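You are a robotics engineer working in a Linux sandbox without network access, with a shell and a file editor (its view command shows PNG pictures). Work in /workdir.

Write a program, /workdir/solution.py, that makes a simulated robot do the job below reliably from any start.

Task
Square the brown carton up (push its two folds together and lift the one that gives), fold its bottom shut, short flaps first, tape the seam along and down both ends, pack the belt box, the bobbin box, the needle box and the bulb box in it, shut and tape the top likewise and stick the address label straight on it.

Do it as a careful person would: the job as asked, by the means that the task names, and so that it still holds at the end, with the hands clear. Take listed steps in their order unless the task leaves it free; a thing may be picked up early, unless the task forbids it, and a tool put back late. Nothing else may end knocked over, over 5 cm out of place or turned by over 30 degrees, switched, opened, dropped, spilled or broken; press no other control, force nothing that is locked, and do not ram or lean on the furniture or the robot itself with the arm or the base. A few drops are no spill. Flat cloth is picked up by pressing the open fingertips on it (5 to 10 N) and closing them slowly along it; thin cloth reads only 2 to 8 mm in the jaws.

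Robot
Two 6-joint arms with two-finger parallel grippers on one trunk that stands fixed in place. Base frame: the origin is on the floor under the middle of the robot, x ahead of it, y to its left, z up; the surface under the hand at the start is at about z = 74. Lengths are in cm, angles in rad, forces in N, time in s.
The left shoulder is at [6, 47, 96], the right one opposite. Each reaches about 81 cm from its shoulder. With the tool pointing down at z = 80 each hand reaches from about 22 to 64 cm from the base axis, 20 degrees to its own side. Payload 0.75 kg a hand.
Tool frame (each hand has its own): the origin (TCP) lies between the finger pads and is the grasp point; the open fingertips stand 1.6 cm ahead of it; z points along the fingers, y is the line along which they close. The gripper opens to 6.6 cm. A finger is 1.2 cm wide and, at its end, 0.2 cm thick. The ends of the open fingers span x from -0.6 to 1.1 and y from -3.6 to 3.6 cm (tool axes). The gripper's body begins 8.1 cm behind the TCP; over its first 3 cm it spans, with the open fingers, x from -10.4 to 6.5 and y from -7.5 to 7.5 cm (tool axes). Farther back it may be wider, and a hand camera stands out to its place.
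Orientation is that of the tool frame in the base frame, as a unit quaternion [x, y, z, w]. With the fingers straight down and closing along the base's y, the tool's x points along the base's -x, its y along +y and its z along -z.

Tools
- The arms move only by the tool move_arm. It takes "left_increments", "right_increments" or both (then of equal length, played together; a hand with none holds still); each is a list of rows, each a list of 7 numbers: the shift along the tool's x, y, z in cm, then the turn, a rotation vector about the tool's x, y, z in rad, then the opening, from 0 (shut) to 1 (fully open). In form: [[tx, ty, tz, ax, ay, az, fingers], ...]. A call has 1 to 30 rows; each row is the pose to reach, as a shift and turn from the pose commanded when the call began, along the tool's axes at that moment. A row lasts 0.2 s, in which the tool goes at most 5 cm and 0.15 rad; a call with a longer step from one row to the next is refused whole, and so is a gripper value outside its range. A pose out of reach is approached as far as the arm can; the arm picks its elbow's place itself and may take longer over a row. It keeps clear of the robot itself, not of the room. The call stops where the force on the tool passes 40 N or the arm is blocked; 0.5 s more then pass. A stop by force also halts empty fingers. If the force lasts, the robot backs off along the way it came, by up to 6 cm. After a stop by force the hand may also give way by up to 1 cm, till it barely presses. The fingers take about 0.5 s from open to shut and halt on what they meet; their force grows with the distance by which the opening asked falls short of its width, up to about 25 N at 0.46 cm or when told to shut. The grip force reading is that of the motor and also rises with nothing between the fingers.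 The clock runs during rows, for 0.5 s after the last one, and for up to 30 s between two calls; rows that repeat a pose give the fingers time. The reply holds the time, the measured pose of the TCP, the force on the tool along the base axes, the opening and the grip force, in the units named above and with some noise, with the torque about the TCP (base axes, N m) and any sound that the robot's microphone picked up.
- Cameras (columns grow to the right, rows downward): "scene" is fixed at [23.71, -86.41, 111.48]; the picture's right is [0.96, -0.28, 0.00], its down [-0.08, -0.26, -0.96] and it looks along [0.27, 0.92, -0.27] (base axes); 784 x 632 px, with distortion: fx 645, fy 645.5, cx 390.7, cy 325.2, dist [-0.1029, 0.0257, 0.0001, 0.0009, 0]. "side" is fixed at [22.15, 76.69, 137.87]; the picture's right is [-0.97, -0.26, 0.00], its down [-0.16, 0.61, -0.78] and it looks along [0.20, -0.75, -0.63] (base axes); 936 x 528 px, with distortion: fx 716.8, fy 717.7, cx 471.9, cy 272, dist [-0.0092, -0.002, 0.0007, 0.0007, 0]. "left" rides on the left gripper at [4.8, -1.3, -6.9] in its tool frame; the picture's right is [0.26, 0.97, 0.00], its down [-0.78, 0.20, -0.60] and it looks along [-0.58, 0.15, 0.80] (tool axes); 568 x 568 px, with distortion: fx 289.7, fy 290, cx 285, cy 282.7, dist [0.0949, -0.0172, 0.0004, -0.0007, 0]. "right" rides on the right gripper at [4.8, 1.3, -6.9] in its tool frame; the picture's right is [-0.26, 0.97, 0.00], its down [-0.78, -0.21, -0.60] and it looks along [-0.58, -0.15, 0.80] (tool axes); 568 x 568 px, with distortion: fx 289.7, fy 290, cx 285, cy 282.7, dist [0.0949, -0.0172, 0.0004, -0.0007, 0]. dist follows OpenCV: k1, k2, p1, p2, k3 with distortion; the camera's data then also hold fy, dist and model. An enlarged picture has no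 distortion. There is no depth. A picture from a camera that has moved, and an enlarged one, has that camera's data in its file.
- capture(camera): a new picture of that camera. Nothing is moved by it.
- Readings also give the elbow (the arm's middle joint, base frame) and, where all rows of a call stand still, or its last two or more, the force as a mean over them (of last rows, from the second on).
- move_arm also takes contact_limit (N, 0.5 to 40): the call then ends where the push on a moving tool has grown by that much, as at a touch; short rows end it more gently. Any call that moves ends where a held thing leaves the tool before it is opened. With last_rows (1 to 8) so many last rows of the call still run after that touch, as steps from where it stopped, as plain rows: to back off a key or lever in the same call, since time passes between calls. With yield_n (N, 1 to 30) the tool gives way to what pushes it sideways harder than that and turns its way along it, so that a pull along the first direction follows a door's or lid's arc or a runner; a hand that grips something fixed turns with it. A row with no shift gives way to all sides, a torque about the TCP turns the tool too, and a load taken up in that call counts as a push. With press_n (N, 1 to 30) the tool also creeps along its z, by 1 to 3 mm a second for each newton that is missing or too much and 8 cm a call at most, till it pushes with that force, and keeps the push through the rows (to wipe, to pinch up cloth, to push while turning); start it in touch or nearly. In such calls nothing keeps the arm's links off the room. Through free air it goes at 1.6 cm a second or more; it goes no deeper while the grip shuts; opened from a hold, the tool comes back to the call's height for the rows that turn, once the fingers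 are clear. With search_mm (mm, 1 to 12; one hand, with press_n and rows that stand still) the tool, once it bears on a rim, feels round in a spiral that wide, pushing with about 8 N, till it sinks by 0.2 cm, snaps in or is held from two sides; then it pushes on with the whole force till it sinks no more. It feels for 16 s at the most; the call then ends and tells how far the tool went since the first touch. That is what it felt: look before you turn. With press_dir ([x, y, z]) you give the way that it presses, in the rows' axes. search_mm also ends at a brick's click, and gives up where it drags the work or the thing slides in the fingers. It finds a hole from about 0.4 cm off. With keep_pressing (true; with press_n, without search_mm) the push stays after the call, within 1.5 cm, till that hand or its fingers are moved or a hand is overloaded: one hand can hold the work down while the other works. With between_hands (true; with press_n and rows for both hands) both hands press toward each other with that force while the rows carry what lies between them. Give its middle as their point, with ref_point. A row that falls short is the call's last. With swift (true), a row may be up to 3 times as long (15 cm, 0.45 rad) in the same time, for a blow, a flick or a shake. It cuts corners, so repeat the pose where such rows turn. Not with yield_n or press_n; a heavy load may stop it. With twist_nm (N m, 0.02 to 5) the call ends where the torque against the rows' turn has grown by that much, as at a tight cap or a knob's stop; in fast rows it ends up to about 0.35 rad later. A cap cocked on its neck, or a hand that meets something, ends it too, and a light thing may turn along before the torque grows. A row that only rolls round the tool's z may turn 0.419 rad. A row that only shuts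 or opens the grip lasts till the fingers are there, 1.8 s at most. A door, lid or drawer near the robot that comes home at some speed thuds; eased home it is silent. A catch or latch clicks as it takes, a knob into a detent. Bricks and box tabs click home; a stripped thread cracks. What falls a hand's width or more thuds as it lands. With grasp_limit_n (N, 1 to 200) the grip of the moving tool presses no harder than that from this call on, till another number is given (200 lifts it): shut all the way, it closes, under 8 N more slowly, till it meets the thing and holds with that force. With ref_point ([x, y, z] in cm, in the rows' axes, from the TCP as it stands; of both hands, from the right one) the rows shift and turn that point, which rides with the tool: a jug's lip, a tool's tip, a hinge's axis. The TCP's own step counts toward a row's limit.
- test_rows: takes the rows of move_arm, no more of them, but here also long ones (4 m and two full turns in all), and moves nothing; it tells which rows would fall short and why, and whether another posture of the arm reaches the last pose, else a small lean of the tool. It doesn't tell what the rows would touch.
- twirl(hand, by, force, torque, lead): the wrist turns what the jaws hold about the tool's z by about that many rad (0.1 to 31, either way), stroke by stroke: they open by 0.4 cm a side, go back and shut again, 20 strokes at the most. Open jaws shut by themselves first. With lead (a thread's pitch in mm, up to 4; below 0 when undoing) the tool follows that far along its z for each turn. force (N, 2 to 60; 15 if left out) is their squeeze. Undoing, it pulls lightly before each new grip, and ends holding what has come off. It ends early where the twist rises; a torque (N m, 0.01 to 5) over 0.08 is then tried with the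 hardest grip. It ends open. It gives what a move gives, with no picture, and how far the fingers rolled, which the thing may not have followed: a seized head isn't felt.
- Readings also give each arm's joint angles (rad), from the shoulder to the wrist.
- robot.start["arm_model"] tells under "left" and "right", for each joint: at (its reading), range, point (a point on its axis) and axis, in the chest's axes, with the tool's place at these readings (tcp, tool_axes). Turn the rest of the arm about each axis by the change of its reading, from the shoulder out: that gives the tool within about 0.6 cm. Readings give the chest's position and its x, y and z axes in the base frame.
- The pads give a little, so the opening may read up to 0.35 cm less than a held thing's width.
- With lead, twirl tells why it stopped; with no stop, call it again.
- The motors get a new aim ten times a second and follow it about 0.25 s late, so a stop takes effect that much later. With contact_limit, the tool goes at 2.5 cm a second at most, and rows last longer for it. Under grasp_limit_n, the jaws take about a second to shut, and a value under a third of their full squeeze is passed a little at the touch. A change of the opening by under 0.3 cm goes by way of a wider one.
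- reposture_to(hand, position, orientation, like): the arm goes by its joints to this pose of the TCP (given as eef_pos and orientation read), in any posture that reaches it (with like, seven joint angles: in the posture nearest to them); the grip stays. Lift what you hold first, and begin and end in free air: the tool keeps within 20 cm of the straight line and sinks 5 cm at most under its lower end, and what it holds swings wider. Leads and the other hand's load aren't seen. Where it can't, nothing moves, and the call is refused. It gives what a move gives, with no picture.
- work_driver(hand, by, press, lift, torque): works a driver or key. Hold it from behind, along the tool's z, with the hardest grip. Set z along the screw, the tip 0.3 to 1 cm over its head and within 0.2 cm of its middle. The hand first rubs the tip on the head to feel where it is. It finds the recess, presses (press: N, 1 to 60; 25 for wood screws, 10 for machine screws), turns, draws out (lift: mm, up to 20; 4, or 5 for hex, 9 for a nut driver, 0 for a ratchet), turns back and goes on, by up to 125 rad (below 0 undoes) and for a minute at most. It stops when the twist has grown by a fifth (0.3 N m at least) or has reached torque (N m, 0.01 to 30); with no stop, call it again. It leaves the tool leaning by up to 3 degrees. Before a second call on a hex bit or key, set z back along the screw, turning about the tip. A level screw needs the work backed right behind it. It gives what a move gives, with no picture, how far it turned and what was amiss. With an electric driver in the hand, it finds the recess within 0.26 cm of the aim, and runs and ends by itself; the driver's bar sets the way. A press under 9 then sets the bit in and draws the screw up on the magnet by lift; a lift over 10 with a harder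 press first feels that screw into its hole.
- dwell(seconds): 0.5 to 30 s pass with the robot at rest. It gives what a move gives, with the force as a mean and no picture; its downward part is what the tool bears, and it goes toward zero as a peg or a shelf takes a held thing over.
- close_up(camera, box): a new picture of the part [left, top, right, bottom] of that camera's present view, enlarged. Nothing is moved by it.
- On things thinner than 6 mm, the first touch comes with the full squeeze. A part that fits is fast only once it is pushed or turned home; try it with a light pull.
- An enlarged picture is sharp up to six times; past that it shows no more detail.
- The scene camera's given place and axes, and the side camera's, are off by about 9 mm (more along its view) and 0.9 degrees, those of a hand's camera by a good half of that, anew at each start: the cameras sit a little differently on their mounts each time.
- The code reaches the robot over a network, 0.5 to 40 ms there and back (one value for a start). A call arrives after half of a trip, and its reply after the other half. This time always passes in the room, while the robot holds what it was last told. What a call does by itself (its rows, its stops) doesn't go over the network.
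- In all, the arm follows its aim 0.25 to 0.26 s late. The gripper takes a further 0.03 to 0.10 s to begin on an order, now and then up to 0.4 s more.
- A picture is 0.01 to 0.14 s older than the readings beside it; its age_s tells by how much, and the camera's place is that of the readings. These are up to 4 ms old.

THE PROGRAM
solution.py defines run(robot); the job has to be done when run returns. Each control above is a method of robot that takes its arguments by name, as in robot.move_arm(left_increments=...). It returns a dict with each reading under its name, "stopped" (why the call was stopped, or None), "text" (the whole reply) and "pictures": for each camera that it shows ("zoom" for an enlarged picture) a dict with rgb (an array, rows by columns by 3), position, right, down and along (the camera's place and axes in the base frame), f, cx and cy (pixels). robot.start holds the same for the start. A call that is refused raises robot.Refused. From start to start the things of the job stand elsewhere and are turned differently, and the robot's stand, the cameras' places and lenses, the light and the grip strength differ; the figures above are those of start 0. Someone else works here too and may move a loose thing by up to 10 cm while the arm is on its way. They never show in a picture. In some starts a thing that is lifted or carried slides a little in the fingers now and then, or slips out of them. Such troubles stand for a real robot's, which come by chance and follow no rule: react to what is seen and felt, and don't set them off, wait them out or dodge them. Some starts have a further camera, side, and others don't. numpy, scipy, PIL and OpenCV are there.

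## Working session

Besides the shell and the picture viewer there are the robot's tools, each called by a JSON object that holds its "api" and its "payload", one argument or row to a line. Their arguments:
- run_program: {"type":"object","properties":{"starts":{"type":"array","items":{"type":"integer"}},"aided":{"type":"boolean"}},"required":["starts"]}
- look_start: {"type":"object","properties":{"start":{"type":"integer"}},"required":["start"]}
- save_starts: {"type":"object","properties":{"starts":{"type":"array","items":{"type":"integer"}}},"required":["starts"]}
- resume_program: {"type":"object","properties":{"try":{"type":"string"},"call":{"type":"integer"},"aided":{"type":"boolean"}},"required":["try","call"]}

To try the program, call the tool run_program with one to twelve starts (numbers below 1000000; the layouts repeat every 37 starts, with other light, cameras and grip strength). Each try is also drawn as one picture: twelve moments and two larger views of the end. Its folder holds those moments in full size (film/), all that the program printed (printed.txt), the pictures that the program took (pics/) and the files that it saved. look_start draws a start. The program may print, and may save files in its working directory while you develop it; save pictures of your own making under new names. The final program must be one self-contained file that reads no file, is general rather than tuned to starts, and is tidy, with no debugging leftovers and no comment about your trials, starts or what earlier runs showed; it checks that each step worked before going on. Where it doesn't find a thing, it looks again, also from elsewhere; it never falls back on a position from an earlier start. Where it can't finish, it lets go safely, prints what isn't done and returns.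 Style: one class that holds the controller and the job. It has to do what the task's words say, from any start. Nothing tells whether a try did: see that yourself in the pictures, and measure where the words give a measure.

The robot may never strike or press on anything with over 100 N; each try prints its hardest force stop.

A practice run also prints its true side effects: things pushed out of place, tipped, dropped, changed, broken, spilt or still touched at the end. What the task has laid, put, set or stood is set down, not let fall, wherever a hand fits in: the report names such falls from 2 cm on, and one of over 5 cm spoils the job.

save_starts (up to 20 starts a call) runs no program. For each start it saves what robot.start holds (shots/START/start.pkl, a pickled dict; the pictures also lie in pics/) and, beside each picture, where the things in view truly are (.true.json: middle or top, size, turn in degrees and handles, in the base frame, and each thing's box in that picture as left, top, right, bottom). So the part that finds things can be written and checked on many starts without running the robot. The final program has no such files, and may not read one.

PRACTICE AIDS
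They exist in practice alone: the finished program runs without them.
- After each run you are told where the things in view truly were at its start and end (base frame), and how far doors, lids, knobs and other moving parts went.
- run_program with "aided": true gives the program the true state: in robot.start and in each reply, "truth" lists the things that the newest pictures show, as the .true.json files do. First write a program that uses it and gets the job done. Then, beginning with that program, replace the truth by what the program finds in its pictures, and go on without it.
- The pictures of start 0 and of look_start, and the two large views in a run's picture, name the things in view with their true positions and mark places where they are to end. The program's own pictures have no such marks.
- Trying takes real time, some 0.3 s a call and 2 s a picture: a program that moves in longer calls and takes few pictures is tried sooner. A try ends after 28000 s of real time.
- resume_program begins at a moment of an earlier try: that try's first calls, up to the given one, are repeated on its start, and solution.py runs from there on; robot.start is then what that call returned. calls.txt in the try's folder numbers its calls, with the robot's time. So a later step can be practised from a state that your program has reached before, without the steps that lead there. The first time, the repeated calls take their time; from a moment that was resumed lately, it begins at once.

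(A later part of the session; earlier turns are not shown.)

```bash
cd /workdir && cat lib/core.py
```

```text
import re
from contextlib import suppress

import numpy as np
import cv2
from scipy.optimize import least_squares
from scipy.spatial.transform import Rotation

LEFT, RIGHT = HANDS = ("left", "right")
X, Y, Z = np.eye(3)
TABLE = 74.0
JOINTS = [0, 1, 3, 4, 5, 6]
UPPER_ARM, FOREARM, HAND_LENGTH, ELBOW_OFFSET = 30.594, 30.0, 19.975, 0.1974
TOOL_IN_WRIST = np.array([[0.0, 0, 1], [0, 1, 0], [-1, 0, 0]])
JOINT_FRICTION = np.array([4.0, 9.5, 8.5, 3.0, 3.0, 6.0]) / 1000
JOINT_SAG = np.array([0.0, 3.5, 2.8, 7.0, 0.7, -2.5]) / 1000
JOINT_STIFFNESS = np.array([70.0, 190, 160, 40, 55, 20])
MOST_GIVE = 5.1
TIP = 1.6
FULL_GAP = 6.6
FINGER_POINTS = 24
rad = np.radians


class Stuck(Exception):
    pass


def unit(v):
    v = np.asarray(v, float)
    return v / np.linalg.norm(v)


def rot(v):
    return Rotation.from_rotvec(v).as_matrix()


def rotvec(R):
    return Rotation.from_matrix(R).as_rotvec()


def pose(p, R=None):
    T = np.eye(4)
    T[:3, 3] = p
    if R is not None:
        T[:3, :3] = R
    return T


def inv(T):
    return pose(-T[:3, :3].T @ T[:3, 3], T[:3, :3].T)


def apply(T, points):
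    return np.asarray(points, float) @ T[:3, :3].T + T[:3, 3]


def shift(T, d):
    return pose(T[:3, 3] + d, T[:3, :3])


def turn_about(T, point, v):
    R = rot(v)
    return pose(point - R @ point, R) @ T


def axes(z, y):
    z = unit(z)
    y = unit(y - z * (z @ y))
    return np.c_[np.cross(y, z), y, z]


def blend(A, B, s):
    return pose(A[:3, 3] + (B[:3, 3] - A[:3, 3]) * s, A[:3, :3] @ rot(rotvec(A[:3, :3].T @ B[:3, :3]) * s))


def subdivided(way, parts):
    way, s = np.array(way), np.arange(parts)[:, None, None] / parts
    poses = np.r_[(way[:-1, None] * (1 - s) + way[1:, None] * s).reshape(-1, 4, 4), way[-1:]]
    u, _, v = np.linalg.svd(poses[:, :3, :3])
    poses[:, :3, :3] = u @ v
    return poses


def span(A, B, distance, angle):
    """How far two poses are apart, in units of a distance or an angle, whichever is more."""
    return max(np.linalg.norm(B[:3, 3] - A[:3, 3]) / distance, np.linalg.norm(rotvec(A[:3, :3].T @ B[:3, :3])) / angle)


def camera_pose(picture):
    return pose(picture["position"], Rotation.from_matrix(np.c_[picture["right"], picture["down"], picture["along"]]).as_matrix())


def tip(p, R, side=0.0):
    """The tool pose that has the fingertips' middle, or a point `side` cm off it along y, at p."""
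    return pose(np.asarray(p, float) - TIP * R[:, 2] - side * R[:, 1], R)


def spin(axis, angles):
    """Rotation matrices about a coordinate axis, one for each angle."""
    R = np.zeros(np.shape(angles) + (3, 3))
    i, j = (axis + 1) % 3, (axis + 2) % 3
    R[..., axis, axis] = 1
    R[..., i, i] = R[..., j, j] = np.cos(angles)
    R[..., j, i] = np.sin(angles)
    R[..., i, j] = -R[..., j, i]
    return R


def block(centre, size, R=None):
    return pose(centre, R), np.asarray(size, float) / 2


def grid(xs, ys, zs, radius=0.0):
    return [(x, y, z, radius) for x in xs for y in ys for z in zs]


def hand_spheres(opening):
    """Points with radii that outline the gripper, in the tool frame."""
    gap = opening * FULL_GAP / 2
    spheres = []
    for back in (0.0, 1.5, 3.0, 5.0, 6.7):
        wide, inner, outer = 0.6 + 0.32 * back, gap + 0.1 * back, gap + 0.2 + 0.38 * back
        spheres += grid((-wide, wide), (-outer, -inner, inner, outer), (TIP - back,))
    spheres += grid((-2.5, 1.5), np.linspace(-7.5, 7.5, 7), (-7.1, -9.9))
    spheres += grid((4.0, 6.2), (-2.4, 0.0, 2.4), (-6.7, -8.9))
    spheres += grid((-11.0, -8.5, -6.0), (-2.7, 0.0, 2.7), (-9.1, -13.7))
    spheres += grid((0.0,), (0.0,), (-12.0, -15.0, -18.0, -20.0), 3.4)
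    return np.array(spheres)


def block_distances(points, solids):
    """How far points are from each of some blocks, along the first axis of the result."""
    T, half = (np.array(part) for part in zip(*solids))
    d = np.abs((points.reshape(-1, 3) - T[:, None, :3, 3]) @ T[:, :3, :3]) - half[:, None]
    return (np.sqrt((np.maximum(d, 0) ** 2).sum(2)) + np.minimum(d.max(2), 0)).reshape(len(T), *points.shape[:-1])


class Arms:
    def __init__(self, robot):
        self.robot = robot
        self.last = robot.start
        chest = np.array(robot.start["chest position"])
        model = robot.start["arm_model"]
        self.shoulder = {h: chest + model[h]["point"][1] for h in HANDS}
        self.sense = {h: np.sign(model[h]["axis"][0][2]) for h in HANDS}
        self.limits = np.array(model[LEFT]["range"])[JOINTS] + [0.02, -0.02]
        self.limits[4] = 0.2, 2.0
        self.limits[2, 0] = 0.4
        self.offset = {h: np.zeros(6) for h in HANDS}
        self.opening = {h: 1.0 for h in HANDS}
        self.load = {h: np.zeros((0, 4)) for h in HANDS}
        self.commanded, self.aim, self.drift, self.bias = {}, {}, {}, {}
        for h in HANDS:
            self.resync(h)
        self.mount = {h: inv(self.commanded[h]) @ camera_pose(robot.start["pictures"][h]) for h in HANDS}
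        self.solids = {"table": block([70, 0, TABLE - 5], [94, 300, 10]),
                       "platform": block([-10, 0, 73.5], [57, 130, 20])}
        self.rng = np.random.default_rng(0)
        self.heard = []

    # ---- kinematics

    def chain(self, h, q):
        """Elbow, wrist, tool position and tool axes for joint angles q (any leading shape)."""
        q, s = np.asarray(q, float), self.sense[h]
        waist = spin(2, s * q[..., 0])
        elbow = self.shoulder[h] + UPPER_ARM * (waist @ spin(1, q[..., 1] + ELBOW_OFFSET))[..., 2]
        fore = waist @ spin(1, q[..., 1] + q[..., 2] - np.pi / 2)
        wrist = elbow + FOREARM * fore[..., 0]
        R = fore @ spin(0, s * q[..., 3]) @ spin(1, q[..., 4]) @ spin(0, s * q[..., 5]) @ TOOL_IN_WRIST
        return elbow, wrist, wrist + HAND_LENGTH * R[..., 2], R

    def fk(self, h, q):
        return pose(*self.chain(h, q)[2:])

    def ik(self, h, T):
        """The joint angles that put the tool at the poses T, with the wrist bent forward; NaN where it is too far."""
        s, T = self.sense[h], np.asarray(T)
        x, y, z = np.moveaxis(T[..., :3, 3] - HAND_LENGTH * T[..., :3, 2] - self.shoulder[h], -1, 0)
        d = np.sqrt(x * x + y * y + z * z)
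        d = np.where((d > 12) & (d < UPPER_ARM + FOREARM - 0.2), d, np.nan)
        q0 = s * np.arctan2(y, x)
        upper = np.arctan2(np.hypot(x, y), z) - np.arccos((UPPER_ARM ** 2 + d * d - FOREARM ** 2) / (2 * UPPER_ARM * d))
        bend = np.arccos((d * d - UPPER_ARM ** 2 - FOREARM ** 2) / (2 * UPPER_ARM * FOREARM))
        M = np.swapaxes(spin(2, s * q0) @ spin(1, upper + bend - np.pi / 2), -1, -2) @ T[..., :3, :3] @ TOOL_IN_WRIST.T
        Q = np.stack([q0, upper - ELBOW_OFFSET, bend + ELBOW_OFFSET, s * np.arctan2(M[..., 1, 0], -M[..., 2, 0]),
                      np.arccos(np.clip(M[..., 0, 0], -1, 1)), s * np.arctan2(M[..., 0, 1], M[..., 0, 2])], -1)
        return (Q - self.offset[h] + np.pi) % (2 * np.pi) - np.pi + self.offset[h]

    def leeway(self, h, Q):
        """How far joint angles stay from their limits and from the stretched arm; negative if they are out of reach."""
        Q = Q - self.offset[h]
        return np.nan_to_num(np.minimum(Q - self.limits[:, 0], self.limits[:, 1] - Q).min(-1), nan=-1.0)

    def postures(self, h, T):
        q = self.ik(h, T)
        return [q] if self.leeway(h, q) > 0 else []

    def follow(self, h, poses, q=None, jump=0.7):
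        """Joint angles along closely spaced poses, starting from q; None if the arm cannot follow them."""
        Q = self.ik(h, poses)
        if self.leeway(h, Q).min() > 0 and np.abs(np.diff(Q, axis=0, prepend=[Q[0] if q is None else q])).max() <= jump:
            return Q
        return None

    def loaded(self, h, T, force, point=(0, 0, TIP)):
        """The pose to aim at so that the soft arm, held at T by what it touches, pushes with this force at a tool point."""
        q = self.ik(h, T)
        if self.leeway(h, q) <= 0:
            raise Stuck(f"a pose is out of the {h} hand's reach")
        p, R = self.chain(h, q + np.r_[np.eye(6) * 1e-4, np.zeros((1, 6))])[2:]
        lever = p + R @ np.array(point, float)
        give = (lever[:6] - lever[6]) / 1e-2 @ force / JOINT_STIFFNESS
        return self.fk(h, q + give / max(np.linalg.norm(give @ (p[:6] - p[6])) / 1e-4 / MOST_GIVE, 1))

    def within_reach(self, h, T, point):
        """The pose T, turned about a point just so far that the arm is not stretched."""
        wrist = T[:3, 3] - HAND_LENGTH * T[:3, 2]
        axis = unit(np.cross(wrist - point, self.shoulder[h] - wrist))
        return self.best([turn_about(T, point, axis * rad(a)) for a in range(13)], lambda T: self.leeway(h, self.ik(h, T)), enough=0.25)[0]

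    def read_pose(self, h):
        return pose(self.last[h + "_eef_pos"], Rotation.from_quat(self.last[h + "_orientation"]).as_matrix())

    def joints(self, h):
        coarse, fine = np.array(self.last[h + "_joint angles"])[JOINTS], self.ik(h, self.read_pose(h))
        return (fine if np.abs(fine - coarse).max() < 0.03 else coarse) + self.offset[h]

    def at(self, h):
        return self.fk(h, self.joints(h))

    def goal(self, h):
        return self.fk(h, self.aim[h])

    def tip_at(self, h, side=0.0):
        return apply(self.at(h), [0, side, TIP])

    def gap(self, h):
        return self.last[h + "_finger_gap"]

    def resync(self, h):
        self.commanded[h], self.aim[h] = self.read_pose(h), self.joints(h)
        self.drift[h], self.bias[h] = np.zeros(6), np.zeros(6)

    # ---- clearance

    def body(self, h, Q, opening=None, load=None):
        """Centres (poses x points x 3) and radii of the spheres that outline an arm and its load."""
        elbow, wrist, p, R = self.chain(h, np.atleast_2d(Q))
        spheres = np.r_[hand_spheres(self.opening[h] if opening is None else opening), self.load[h] if load is None else load]
        hand = p[:, None] + np.einsum("nij,kj->nki", R, spheres[:, :3])
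        along = np.linspace(0, 0.85, 6)[None, :, None]
        arm = elbow[:, None] * (1 - along) + wrist[:, None] * along
        return np.concatenate([hand, arm], 1), np.r_[spheres[:, 3], np.full(6, 3.4)]

    def gaps(self, h, Q, ignore=(), opening=None, touch=(), solids=None, load=None):
        """The least distances to the solids and to the other arm, for each row of joint angles; the fingers may `touch` some."""
        points, radii = self.body(h, Q, opening, load)
        solids = {name: solid for name, solid in (solids or self.solids).items() if not name.startswith(ignore)}
        distances = block_distances(points, solids.values()) - radii
        gaps = {name: d[:, FINGER_POINTS * name.startswith(touch):].min(1) for name, d in zip(solids, distances)}
        if "arm" not in ignore:
            there, sizes = self.body(HANDS[h == LEFT], self.aim[HANDS[h == LEFT]])
            d2 = (points ** 2).sum(2)[:, :, None] + (there ** 2).sum(2)[:, None] - 2 * points @ there.transpose(0, 2, 1)
            gaps["arm"] = (np.sqrt(np.maximum(d2, 0)) - radii[:, None] - sizes).min((1, 2)) - 1.0
        return gaps

    def clearance(self, h, Q, ignore=(), **options):
        return np.min(list(self.gaps(h, Q, ignore, **options).values()), 0)

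    def rate(self, h, way, ignore=("arm",), **options):
        """How roomy a way through some poses is, in cm; nearness to the joints' limits counts like nearness to a solid."""
        Q = self.ik(h, subdivided(way, 4))
        leeway = self.leeway(h, Q).min()
        if leeway <= 0.03 or np.abs(np.diff(Q, axis=0)).max(initial=0) > 0.5:
            return -99.0
        return min(8 * leeway, self.clearance(h, Q[::4], ignore, **options).min())

    def best(self, options, *ratings, enough=1.5):
        """The option whose worst rating is highest, and that rating; of those with enough, the first."""
        choice, highest = None, -np.inf
        for option in options:
            worst = enough
            for rating in ratings:
                if worst > highest:
                    worst = min(worst, rating(option))
            if worst > highest:
                choice, highest = option, worst
            if highest >= enough:
                break
        return choice, highest

    def plan(self, h, target, margin=2.0, ignore=()):
        """A path by the joints from the present aim to the target angles that keeps clear of everything."""
        start = self.aim[h]
        weights = np.array([55, 55, 40, 18, 22, 12.0])
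        ends = self.clearance(h, [start, target], ignore)
        if ends[1] < -1.6:
            raise Stuck(f"there is no room for the {h} hand")

        def line(a, b):
            return np.linspace(a, b, int(np.linalg.norm((b - a) * weights) / 1.5) + 2)

        def free(a, b):
            Q = line(a, b)
            need = np.full(len(Q), margin)
            for end, gap in zip((start, target), ends):
                need = np.minimum(need, gap - 0.15 + 0.15 * np.linalg.norm((Q - end) * weights, axis=1))
            return np.all(self.clearance(h, Q, ignore) >= need)

        def raised(q):
            T, options = self.fk(h, q), [[]]
            for d in (Z * 6, -T[:3, 2] * 6 + Z * 2, Z * 14, -T[:3, 2] * 8 + Z * 12, Z * 24 - X * 4):
                path = self.follow(h, [shift(T, d * s) for s in (0.25, 0.5, 0.75, 1)], q)
                if path is not None and free(q, path[-1]):
                    options.append([path[-1]])
            return options

        def length(nodes):
            return np.linalg.norm(np.diff(nodes, axis=0) * weights, axis=1).sum()

        if free(start, target):
            return [target]
        routes = [([start] + a, b + [target]) for a in raised(start) for b in raised(target)]
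        for head, tail in sorted(routes, key=lambda r: length(r[0] + r[1])):
            if free(head[-1], tail[0]):
                return head[1:] + tail
        for attempt in range(250):
            head, tail = routes[self.rng.integers(len(routes))]
            via = (head[-1] + tail[0]) / 2 + self.rng.normal(size=6) * [0.3, 0.3, 0.3, 0.5, 0.5, 0.7] * (0.5 + attempt / 300)
            via = np.clip(via - [0, 0.2, 0, 0, 0, 0], *self.limits.T)
            if self.clearance(h, via, ignore)[0] > margin and free(head[-1], via) and free(via, tail[0]):
                return head[1:] + [via] + tail
        if margin > 0.3:
            return self.plan(h, target, margin - 1, ignore)
        raise Stuck(f"no free way for the {h} hand")

    # ---- motion

    def call(self, name, **arguments):
        reply = getattr(self.robot, name)(**arguments)
        if "left_eef_pos" in reply:
            self.last = reply
            self.heard += [sound for line in re.findall(r"heard: (.*)", reply["text"]) for sound in line.split(", ")]
        return reply

    def motor_pose(self, h, q):
        """The pose to command so that the soft, rubbing joints come to the true angles q."""
        self.drift[h] = np.clip(self.drift[h] + (q - self.aim[h]) / 0.002, -1, 1)
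        self.aim[h] = q
        return self.fk(h, q - self.offset[h] + JOINT_FRICTION * self.drift[h] - JOINT_SAG + self.bias[h])

    def play(self, paths, hold=0, **options):
        """Runs rows of true joint angles, for one hand or both."""
        rows = [{h: self.commanded[h] for h in paths}]
        for i in range(max(len(Q) for Q in paths.values()) + hold):
            before, after = rows[-1], {h: self.motor_pose(h, Q[min(i, len(Q) - 1)]) for h, Q in paths.items()}
            parts = int(max(span(before[h], after[h], 4.9, 0.147) for h in paths)) + 1
            rows += [{h: blend(before[h], after[h], (k + 1) / parts) for h in paths} for k in range(parts)]
        for chunk in np.array_split(rows[1:], np.ceil((len(rows) - 1) / 30)):
            steps = {h: [inv(self.commanded[h]) @ row[h] for row in chunk] for h in paths}
            reply = self.call("move_arm", **options, **{
                h + "_increments": [[*map(float, S[:3, 3]), *map(float, rotvec(S[:3, :3])), float(self.opening[h])] for S in steps[h]]
                for h in paths})
            self.commanded.update(chunk[-1])
            if reply["stopped"]:
                for h in paths:
                    self.resync(h)
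                raise Stuck(f"a move was stopped ({reply['stopped']})")
            for h in paths:
                if f"{h} hand out of reach" in reply["text"]:
                    self.anchor(h)

    def anchor(self, h):
        """After a row has fallen short, gives the robot a pose to hold that is known here too."""
        for T in (self.commanded[h], self.read_pose(h)):
            with suppress(self.robot.Refused):
                self.call("reposture_to", hand=h, position=T[:3, 3].tolist(), orientation=Rotation.from_matrix(T[:3, :3]).as_quat().tolist(),
                          like=list(self.last[h + "_joint angles"]))
                if T is self.commanded[h]:
                    return
                break
        self.resync(h)
        raise Stuck(f"the {h} arm cannot take a pose")

    def settle(self, *hands, within=0.15):
        """Takes out what is left of the tracking error of hands that stand in free air."""
        for attempt in range(3):
            astray = [h for h in hands if span(self.at(h), self.goal(h), within, 0.02) > 1]
            if not astray:
                return
            for h in astray:
                error = np.clip(self.aim[h] - self.joints(h), -0.04, 0.04)
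                moves = np.abs(error) > 0.0015
                self.bias[h] = self.bias[h] + error * moves * np.where(error * self.drift[h] < 0, 0.5, 1.0)
                self.drift[h] = np.where(moves, np.sign(error), self.drift[h])
            self.play({h: [self.aim[h]] for h in astray})

    def creep(self, h, *poses):
        """Goes on in short steps, each corrected by the tracking error of the one before."""
        for T in poses:
            self.bias[h] = self.bias[h] + np.clip(self.aim[h] - self.joints(h), -0.02, 0.02)
            self.move(**{h: T}, speed=3)

    def move(self, left=None, right=None, speed=8.0, turn=0.6, hold=0, grip=None, **options):
        """Moves the tools on straight lines through true poses; lists for both hands keep in step."""
        ways = {h: list(way) if isinstance(way, list) else [way] for h, way in zip(HANDS, (left, right)) if way is not None}
        for h, opening in (grip or {}).items():
            self.opening[h] = opening
            ways.setdefault(h, [self.goal(h)])
        legs = max(len(way) for way in ways.values())
        ways = {h: [self.goal(h)] + way + way[-1:] * (legs - len(way)) for h, way in ways.items()}
        rows = np.max([[span(a, b, speed, turn) / 0.2 for a, b in zip(way, way[1:])] for way in ways.values()], 0)
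        marks = np.r_[0, np.cumsum(rows + 1e-6)]
        times = np.interp(np.linspace(0, marks[-1], int(np.ceil(marks[-1])) + 1)[1:], marks, np.arange(legs + 1))
        for refinement in range(4):
            paths = {h: self.follow(h, [blend(way[i], way[i + 1], t - i) for t in times for i in [min(int(t), legs - 1)]], self.aim[h], 2.0)
                     for h, way in ways.items()}
            if any(Q is None for Q in paths.values()):
                raise Stuck("a hand cannot follow its way")
            jumps = np.max([np.abs(np.diff(np.r_[[self.aim[h]], Q], axis=0)).max(1) for h, Q in paths.items()], 0) > 0.3
            if not jumps.any():
                break
            times = np.sort(np.r_[times, ((np.r_[0, times[:-1]] + times) / 2)[jumps]])
        else:
            raise Stuck("a hand's way twists its wrist")
        self.play(paths, hold, **options)

    def travel(self, h, target, opening=None, margin=2.0, ignore=(), pace=1.0):
        """Goes through free air to a pose or to joint angles."""
        if np.shape(target) == (4, 4):
            options = self.postures(h, target)
            if not options:
                raise Stuck(f"a pose is out of the {h} hand's reach")
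            target = min(options, key=lambda q: np.abs(q - self.aim[h]).sum())
        if opening is not None:
            self.opening[h] = opening
        nodes = [self.aim[h]] + self.plan(h, target, margin, ignore)
        self.bias[h] = self.bias[h] * 0.5
        Q = np.concatenate([np.linspace(a, b, 60) for a, b in zip(nodes, nodes[1:])])
        p, R = self.chain(h, Q)[2:]
        turned = np.linalg.norm(rotvec(R[:-1].transpose(0, 2, 1) @ R[1:]), axis=1)
        cost = np.max([np.linalg.norm(np.diff(p, axis=0), axis=1) / 4.0, turned / 0.135, np.abs(np.diff(Q, axis=0)).max(1) / 0.2], 0)
        marks = np.r_[0, np.cumsum(cost / pace + 1e-9)]
        times = np.linspace(0, marks[-1], int(np.ceil(marks[-1])) + 1)[1:]
        self.play({h: np.array([np.interp(times, marks, column) for column in Q.T]).T})
```

```bash
cd /workdir && grep -n "def roll" -A75 lib/job_v6.py | sed -n 1,90p; cat lib/dj.py; cat tmp/lw.py
```

```text
669:    def roll(self, K, *steps, speed=4):
670-        """Leads the roller through steps of place, height, the gun's angle, and the push along the seam and down."""
671-        way = []
672-        for along, height, angle, ahead, down in (np.r_[step, 0, 0][:5] for step in steps):
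673-            G = K @ gun_at(along, height, angle)
674-            T = self.within_reach(RIGHT, G @ inv(self.held), apply(G, ROLLER))
675-            way.append(self.push(RIGHT, T, K[:3, 0] * ahead - Z * down, apply(self.held, ROLLER)))
676-        self.move(right=way, speed=speed, turn=0.4)
677-
678-    def lay(self, K, rips, approach, stroke, retreat, sides=(0, 0.9, -0.9, 1.7, -1.7, 0), least=1):
679-        """Rolls a stretch of tape on; where the roll is not heard to unwind, it goes over it again a little to one side."""
680-        self.heard = []
681-        for count, side in enumerate(sides, 1):
682-            T = K @ pose(Y * side)
683-            self.roll(T, *approach, speed=7)
684-            self.settle(RIGHT)
685-            self.mark("approach")
686-            self.roll(T, *stroke)
687-            self.mark("stroke")
688-            if count == len(sides) or count >= least and self.heard.count("rip") >= rips:
689-                return T
690-            self.say("no rips at" if count >= least else "again", side, stroke[0])
691-            self.roll(T, *retreat)
692-
693-    def tape(self):
694-        """Rolls the tape up the far end, along the seam and down the near end, and cuts it."""
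695-        K, wall, top = self.carton(), END + ROLLER_RADIUS, ROLLER_RADIUS
696-        G = K @ gun_at(-15, 2.5, -10)
697-        self.travel(RIGHT, self.within_reach(RIGHT, G @ inv(self.held), apply(G, ROLLER)), pace=0.6, margin=1)
698-        self.sight_gun()
699-        self.lay(K, 1, [(-15.5, 0, -15), (-15, -5, -20)], [(-wall, -5, -20, 2), (-wall, -5, -20, 6), (-wall, -0.5, -20, 6), (-wall, 0.5, -20, 4)],
700-                 [(-wall, 0.5, -20), (-15, 0.5, -20)])
701-        self.roll(K, (-wall, 1, -20), (-wall - 0.3, top + 1.3, -10), (-10.5, top + 1.3, 0))
702-        self.sight_gun()
703-        T = self.lay(K, 2, [(-10.5, top + 1.2, 0)], [(-10.5, top, 0, 0, 8), (-2.5, top, 6, 1, 8), (-2.5, top, 6, 0, 8)],
704-                     [(-2.5, top + 1.5, 6), (-10.5, top + 1.5, 0)]) @ pose(-Y * 0.4)
705-        self.move(left=shift(self.goal(LEFT), Z * 7))
706-        self.travel(LEFT, beside_seam(K, 3), opening=0, margin=1)
707-        self.move(left=self.push(LEFT, beside_seam(K), -12 * Z), speed=5)
708-        self.roll(T, (2, top, 11, 1, 10), (10.3, top, 16, 1, 10))
709-        self.mark("at 10")
710-        self.roll(T, (11.8, top, 45, 1, 6), (wall, top + 0.3, 48), (wall + 1.2, top, 55))
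711-        self.lay(T, 1, [(wall + 1.2, -0.4, 57)], [(wall, -0.4, 57, -6.5), (wall, -5.5, 57, -6.5, 1)], [(wall + 1.2, -5.5, 57)],
712-                 (0, -1, -1.8, 0.9, -0.6), 2)
713-        self.heard = []
714-        self.roll(K, (wall, -6, 50), (wall + 2, -6.5, 30), (18, -5, 22), speed=6)
715-        for at in ((19, 1, 15), (19, 5, 10), (22, 5, 10)):
716-            if "snap" not in self.heard:
717-                self.roll(K, at, speed=6)
718-        self.mark("cut")
719-        self.move(left=shift(self.goal(LEFT), Z * 7))
720-
721-    def return_gun(self):
722-        """Sets the gun's head down where it lay and lowers the handle, which swings back in the jaws."""
723-        if not self.has_gun():
724-            return
725-        G = self.gun_home @ pose(-X)
726-        R, pad = (G @ self.gun_way(RIGHT, G)[0][1])[:3, :3], np.array([0, 0, 1.0])
727-        sag = np.arcsin(-(R @ self.held[:3, 0])[2])
728-        grips = [apply(turn_about(G, apply(G, GUN_NOSE), G[:3, 1] * a) @ inv(self.held), pad) for a in np.linspace(sag, 0, 6)]
729-        arc = [pose(np.maximum(p - R @ pad, [-99, -99, TABLE + TIP + 0.6]), R) for p in grips]
730-        self.travel(RIGHT, shift(arc[0], Z * 4), pace=0.6, margin=1)
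731-        self.settle(RIGHT)
732-        self.mark("over its place")
733-        self.move(right=arc, speed=5, hold=1)
734-        self.mark("laid")
735-        self.release(right=0.8)
736-        self.gun_out = False
737-        self.move(right=shift(arc[-1], Z * 10))
738-        self.find_gun([self.look(RIGHT)], np.r_[G[:2, 3], heading(G)], (6, 6, 20))
739-
740-    def check_tape(self):
741-        """Looks at both ends and along the seam: everywhere the colour must differ from that of the board beside it."""
742-        def blueness(view, F, along, across):
743-            uv = project(view, apply(F, np.array(grid(along + np.linspace(-0.5, 0.5, 5), across, (0,)))[:, :3]))
744-            red, _, blue = view["rgb"][tuple(uv[sample(view["hidden"], uv, 1, 0) == 0].round().astype(int).T[::-1])].T
import pickle,os,glob,json,time,traceback,sys
from job import *
import see
np.set_printoptions(precision=1,suppress=True,linewidth=200)
INDEX='/workdir/runs/states.txt'
def draw(v,solids=None,colour=None):
    im=np.ascontiguousarray(v['rgb'][...,::-1]);im[v['hidden']]=im[v['hidden']]*.7
    if colour: im[cv2.Canny((colour_map(v,colour)>.5).astype(np.uint8)*255,50,100)>0]=(255,0,0)
    if solids: im[cv2.Canny(silhouette(v,corners(solids))*255,50,100)>0]=(0,255,0)
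    return im
class Shell:
    def __init__(s,start): s.start=start
class DJ(Job):
    pried=0.0;shoot=();loud=True;dry=False;edge=28
    level, feet, upper, gun_home, done, way_back, gun_out, bound_for = UPSIDE_DOWN, 0, (0, 0), None, 0, {}, False, None
    def __init__(s,robot):
        if 'arm_model' in robot.start and robot.start.get('t',0)<1e-6:
            super().__init__(robot);s.n=0
        else:
            key=np.r_[robot.start['t']/20,robot.start['left_eef_pos'],robot.start['right_eef_pos']]
            rows=[json.loads(l) for l in open(INDEX)]
            row=min(rows[::-1],key=lambda r:np.abs(np.array(r[1])-key).sum());print('resume',row[0],np.abs(np.array(row[1])-key).sum().round(2))
            s.__dict__.update(pickle.load(open(row[0],'rb')));s.robot=robot;s.last=robot.start;s.limits[5]=-3.034,3.034
        s.shots=[];s.truth={t['name']:t for t in robot.start.get('truth',[])};s.heard=[]
    heard=[]
    def save(s,name):
        d=lambda:{k:v for k,v in s.__dict__.items() if k not in('robot','shots','last','truth','shoot','loud','until','guns','watch','patience','quiet','variant')}
        if s.dry: pickle.dump(d(),open(f'/workdir/tmp/dry/{s.tag}_last.pkl','wb'))
        else:
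            if s.lastcall!='move_arm': s.call('dwell',seconds=.5)
            path=os.path.abspath(f's{s.n}.pkl');pickle.dump(d(),open(path,'wb'))
            key=np.r_[s.last['t']/20,s.last['left_eef_pos'],s.last['right_eef_pos']]
            open(INDEX,'a').write(json.dumps([path,key.tolist(),s.n])+'\n');print(f'== {s.done} {name} #{s.n}')
        if s.until and s.until in name: raise Done()
    def call(s,name,**kw):
        s.n+=1;s.lastcall=name;r=super().call(name,**kw)
        if r.get('pictures'):
            for t in r.get('truth',[]):s.truth[t['name']]=t
            s.moved(r.get('truth',[]))
        if name=='move_arm':
            extra=[l for l in r['text'].split('\n') if not l.startswith(('left_','right_','chest','t:','stops so far')) and 'joints allow' not in l]
            if extra: print('   !',s.n,str(extra)[:150])
        return r
    def moved(s,truth):
        known=s.__dict__.setdefault('known',{})
        for t in truth:
            n=t['name']
            if n.startswith(('brown carton','folded')) or 'centre' not in t or (n=='red tape gun' and s.gun_out) or n==getattr(s,'held_name',0) and s.way_back or (n=='address label' and s.done>30): continue
            p=np.r_[t['centre'],t.get('tilt',0)/10];o=known.get(n)
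            if o is None or np.abs(p-o[0]).max()>.55:
                if o is not None: print(f'   MOVED {n} #{o[1]}..{s.n} by',p[:3]-o[0][:3],'tilt',t.get('tilt'))
                known[n]=[p,s.n]
            else: o[1]=s.n
    def say(s,*w): print('  ',*[round(float(x),2) if isinstance(x,float) else x for x in w])
    def force(s,h): return np.array(s.last[h+'_contact_force'])
    def mark(s,tag,hands=HANDS):
        if len(s.load[RIGHT]) and getattr(s,'guns',0): s.gun_truth(tag)
        elif s.loud: print(tag,'#%d'%s.n,*[f"{h[0]}: tip {s.tip_at(h)} err {s.at(h)[:3,3]-s.goal(h)[:3,3]} F {s.force(h).round(0)} g {s.gap(h)}" for h in hands])
        if s.shoot=='all' or tag in s.shoot: s.snap(tag)
    def boxes(s,tag):
        if not getattr(s,'watch',0) or s.dry: return
        s.truth={};s.look(LEFT);c=s.truth.get('brown carton inside')
        print(tag,s.n,'tip',s.tip_at(LEFT),c and c['top'][:2],*[f"{n[:3]}{t['centre']}t{t['tilt']}" for n in BOXES for t in [s.truth.get(n)] if t and t['centre'][1]<12])
    def gun_truth(s,tag):
        K=s.carton();s.truth={};s.call('capture',camera='scene')
        if 'red tape gun' not in s.truth: s.call('capture',camera='right')
        g=s.truth.get('red tape gun');T=s.at(RIGHT);est=apply(inv(K)@T@s.held,ROLLER+PRY*s.pried)-Z*TOP
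        if not g or s.done not in(10,28): print(tag,'#%d'%s.n,'g',s.gap(RIGHT));return
        def G(x): return T@s.held@pose(x[:3],rot(x[3:]))
        def r(x): return np.r_[apply(G(x),[0,1.5,0])-g['centre'],apply(G(x),[-9.5,0,0])-g['handles'][0],(np.degrees(np.arccos(G(x)[2,2]))-g['tilt'])*.2,(np.abs(G(x)[2,:3])@[15.35,6.25,2.9]*2-np.diff(g['foot_top_z']))*.5,(inv(T)@G(x))[[0,2],1]*4]
        Gt=G(least_squares(r,np.zeros(6)).x);c=s.truth.get('brown carton');Kt=K
        if c:
            Kt=frame(c['centre'][:2],heading(K)+(c['yaw']-heading(K)+90)%180-90,s.level);Kt=Kt@pose(Y*7.67*np.sign((inv(Kt)@K)[1,3]))
        A=inv(Kt)@Gt;B=inv(K)@T@s.held;b=lambda A:np.degrees(np.arctan2(-A[0,0],-A[2,0]))
        print(f' G {tag:8s} #{s.n} est',est,'true',apply(A,ROLLER)-Z*TOP,'axis',np.degrees(A[[0,2],2]).round(),'b %.0f/%.0f'%(b(B),b(A)),'K',(inv(K)@Kt)[:2,3],'%.0f'%heading(inv(K)@Kt),'g',s.gap(RIGHT),'cmd',apply(inv(K)@s.goal(RIGHT)@s.held,ROLLER+PRY*s.pried)-Z*TOP)
    def snap(s,tag,centre=None,size=24):
        if centre is None:
            centre=np.mean([T[:3,3] for n,(T,_) in s.solids.items() if n.startswith('carton')] or [np.r_[s.places['carton'][:2],82]],0)
        v=s.scene_view;uv=project(v,centre);r=size*v['focal'][0]/np.linalg.norm(v['pose'][:3,3]-centre)
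        uv=np.clip(uv,[r,r*.85],[783-r,631-r*.85])
        s.truth={};im=s.call('close_up',camera='scene',box=[int(uv[0]-r),int(uv[1]-r*.85),int(uv[0]+r),int(uv[1]+r*.85)])['pictures']['zoom']['rgb']
        s.add(im[...,::-1],tag);s.show(tag)
    def sketch(s,v,solids,colour):
        if not s.dry: s.add(draw(v,solids,colour),'fit')
    def add(s,im,tag):
        im=np.ascontiguousarray(im);cv2.putText(im,f'{tag} #{s.n}',(8,34),0,im.shape[1]/600,(0,255,255),2);s.shots.append(im);cv2.imwrite(f'snap_{len(s.shots):02d}.jpg',im)
    def develop(s,camera,picture):
        v=super().develop(camera,picture)
        if camera=='scene' and v['rgb'].shape[:2]==(632,784): s.scene_view={k:v[k] for k in('pose','focal','centre')}
        VIEWS.append({k:v[k] for k in v});del VIEWS[:-8]
        return v
    def show(s,tag=''):
        o=[]
        for n,t in sorted(s.truth.items()):
            if 'now' in t:
                if abs(t['now'])>1.5 and n not in('brown carton back wall','brown carton left wall'): o.append(''.join(w[0] for w in n.split()[2:])+':%.0f'%t['now'])
            elif n=='brown carton':o.append(f"{t.get('centre')}y{t.get('yaw')}t{t.get('tilt')}")
        if o:print('   T',tag,' '.join(o))
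    def sheet(s,cols=4,w=400):
        ims=[cv2.resize(i,(w,int(i.shape[0]*w/i.shape[1])),interpolation=cv2.INTER_AREA) for i in s.shots]
        if not ims:return
        H=max(i.shape[0] for i in ims);cols=min(cols,len(ims));M=np.zeros((H*((len(ims)+cols-1)//cols),cols*w,3),np.uint8)
        for k,i in enumerate(ims):M[k//cols*H:k//cols*H+i.shape[0],k%cols*w:k%cols*w+w]=i
        cv2.imwrite('sheet.jpg',M);cv2.imwrite('/workdir/tmp/m.png',M)
    def trouble(s,what):
        print('   at',s.n,[f'{x.name}:{x.lineno}' for x in traceback.extract_tb(sys.exc_info()[2])][1:])
        if s.dry: raise Done()
        if hasattr(s,'scene_view'): s.snap('trouble');pickle.dump(VIEWS[-8:],open(f'trouble_{s.n}.pkl','wb'))
        s.troubles=getattr(s,'troubles',0)+1
        if s.troubles>s.patience: raise Done()
    patience=5;until=None
    def drive(s,until=None):
        t0=time.time();s.until=until;s.troubles=0;out=sys.stdout
        if s.quiet: sys.stdout=open('log.txt','w',buffering=1)
        try: s.work()
        except Done: pass
        except Exception: traceback.print_exc(file=sys.stdout);print('CRASH')
        finally:
            s.sheet();print('real %.0fs'%(time.time()-t0));sys.stdout=out
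            if s.quiet: print(*[l[:170] for l in open('log.txt') if l.startswith(('Could','   at ','Not done','The carton','real','CRASH','   label off','   no rips','   bare'))],sep='')
    quiet=False
class Done(Exception): pass
VIEWS=[];GUNS=[]

class Dry(DJ):
    """offline: perfect tracking, things are where they are expected"""
    dry=True;loud=False
        s.__dict__.update(pickle.load(open(path,'rb')));s.shots=[];s.truth={};s.worst={};s.limits[5]=-3.034,3.034;s.last={};s.robot=Shell(0);s.robot.Refused=KeyboardInterrupt;s.done=s.done or 1;s.call('dwell');s.tag=os.path.basename(path)[:2]
    def call(s,name,**kw):
        s.n+=1;s.last=dict(s.last,t=0,stopped=None,text='');s.heard=['rip']*5+['snap']
        for h in HANDS:
            q=np.zeros(7);q[JOINTS]=s.aim[h]-s.offset[h];s.last[h+'_joint angles']=q;T=s.fk(h,q[JOINTS]);s.last[h+'_eef_pos']=T[:3,3];s.last[h+'_orientation']=Rotation.from_matrix(T[:3,:3]).as_quat()
            s.last[h+'_finger_gap']=s.opening[h]*6.6
        return s.last
    def look(s,camera,*a): return {'rgb':np.zeros((2,2,3)),'camera':camera,'pose':s.at(camera)@s.mount[camera] if camera in HANDS else s.scene_view['pose']}
    def find(s,name,h,shape,colour,guess,leeway,views,least=0):
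        s.places[name]=np.array(guess,float);return s.places[name]
    def mark(s,tag,hands=HANDS):
        g={h[0]+':'+k:round(float(v[0]),1) for h in HANDS for k,v in s.gaps(h,s.aim[h],('carton','table')).items() if v[0]<.3}
        if g and 'grip' not in tag and tag!='bent': print('   tight',tag,g)
    def sheet(s): pass
    def sight_gun(s): pass
    def feel_wall(s,K,step): s.pried=(2 if step[0]>0 else -1.5)*np.sign(-gun_at(*step[:3])[0,:3]@PRY*-1)
    def sight_turn(s,*a): return 0
    def sight_label(s): T=s.at(RIGHT)@s.held;s.look_from(LEFT,T[:3,3],26,facing=T[:3,2])
    def check_tape(s): s.park(LEFT)
    def check_box(s,n): pass
    def lift(s,*a,**k): pass
    def has_gun(s): return s.gun_out
    def gap(s,h): return 2.3 if h==RIGHT and s.gun_out else 6.6
    def fold(s,K,kind,*a):
        super().fold(K,kind,*a)
        if kind==LONG and not s.feet: s.places['carton'][2]-=float(os.environ.get('TURN',8))
        return True
    def touch_table(s,*a): super().touch_table(*a);return 0
    def add(s,*a): pass
    def tips_apart(s): return 38.0 if s.tip_at(RIGHT)[2]<78 else 35.0
    def say(s,*w):
        if s.loud: print('  ',*[round(x,1) if isinstance(x,float) else x for x in w])
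    def why(s,h,way,ignore=('arm',),**o):
        Q=s.ik(h,np.array(way));lee=s.leeway(h,Q)
        if lee.min()<=0:
            i=int(lee.argmin());return f'reach[{i}] q={np.round(Q[i],2).tolist()}'
        j=np.abs(np.diff(Q,axis=0)).max() if len(Q)>1 else 0
        g={k:(float(v.min()),int(v.argmin())) for k,v in s.gaps(h,Q,ignore,**o).items()}
        return f'lee {8*lee.min():.1f} q5min {Q[:,4].min():.2f} jump {j:.1f} '+' '.join(f'{k}[{i}]:{v:.1f}' for k,(v,i) in sorted(g.items(),key=lambda e:e[1][0])[:2])
import re,sys,glob
for f in sorted(glob.glob('runs/09[5-9]_start*/log.txt')+glob.glob('runs/1*_start*/log.txt')):
    L=open(f).read().split('\n'); out=[]; rips=0; ap=None
    for l in L:
        if 'heard' in l: rips+=l.count('rip')
        m=re.match(r' G (\S+ ?\S*) +#(\d+) est \[(.*?)\] true \[(.*?)\] axis \[(.*?)\] b (\S+)/(\S+) .* g (\S+) cmd \[(.*?)\]',l)
        if m:
            est,true,ax,cmd=[[float(x) for x in m.group(i).split()] for i in (3,4,5,9)]
            n=m.group(1).strip()
            if n=='at 10': out.append(f'  top end {true} rips {rips}'); rips=0
            elif n=='approach': ap=true; rips=0
            elif n=='stroke' and float(m.group(6))>45:
                out.append(f'     {ap} -> {true} ax {ax} b {m.group(7)} lag {est[0]-cmd[0]:.1f} dx {true[0]-est[0]:.1f} g {m.group(8)} rips {rips}'); rips=0
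            else: rips=0
        if 'bare ' in l and 'Could' not in l: out.append('   BARE'+l)
        if 'check the' in l and l.startswith('=='): out.append('   OK '+l)
    if out: print(f); print('\n'.join(out))
```

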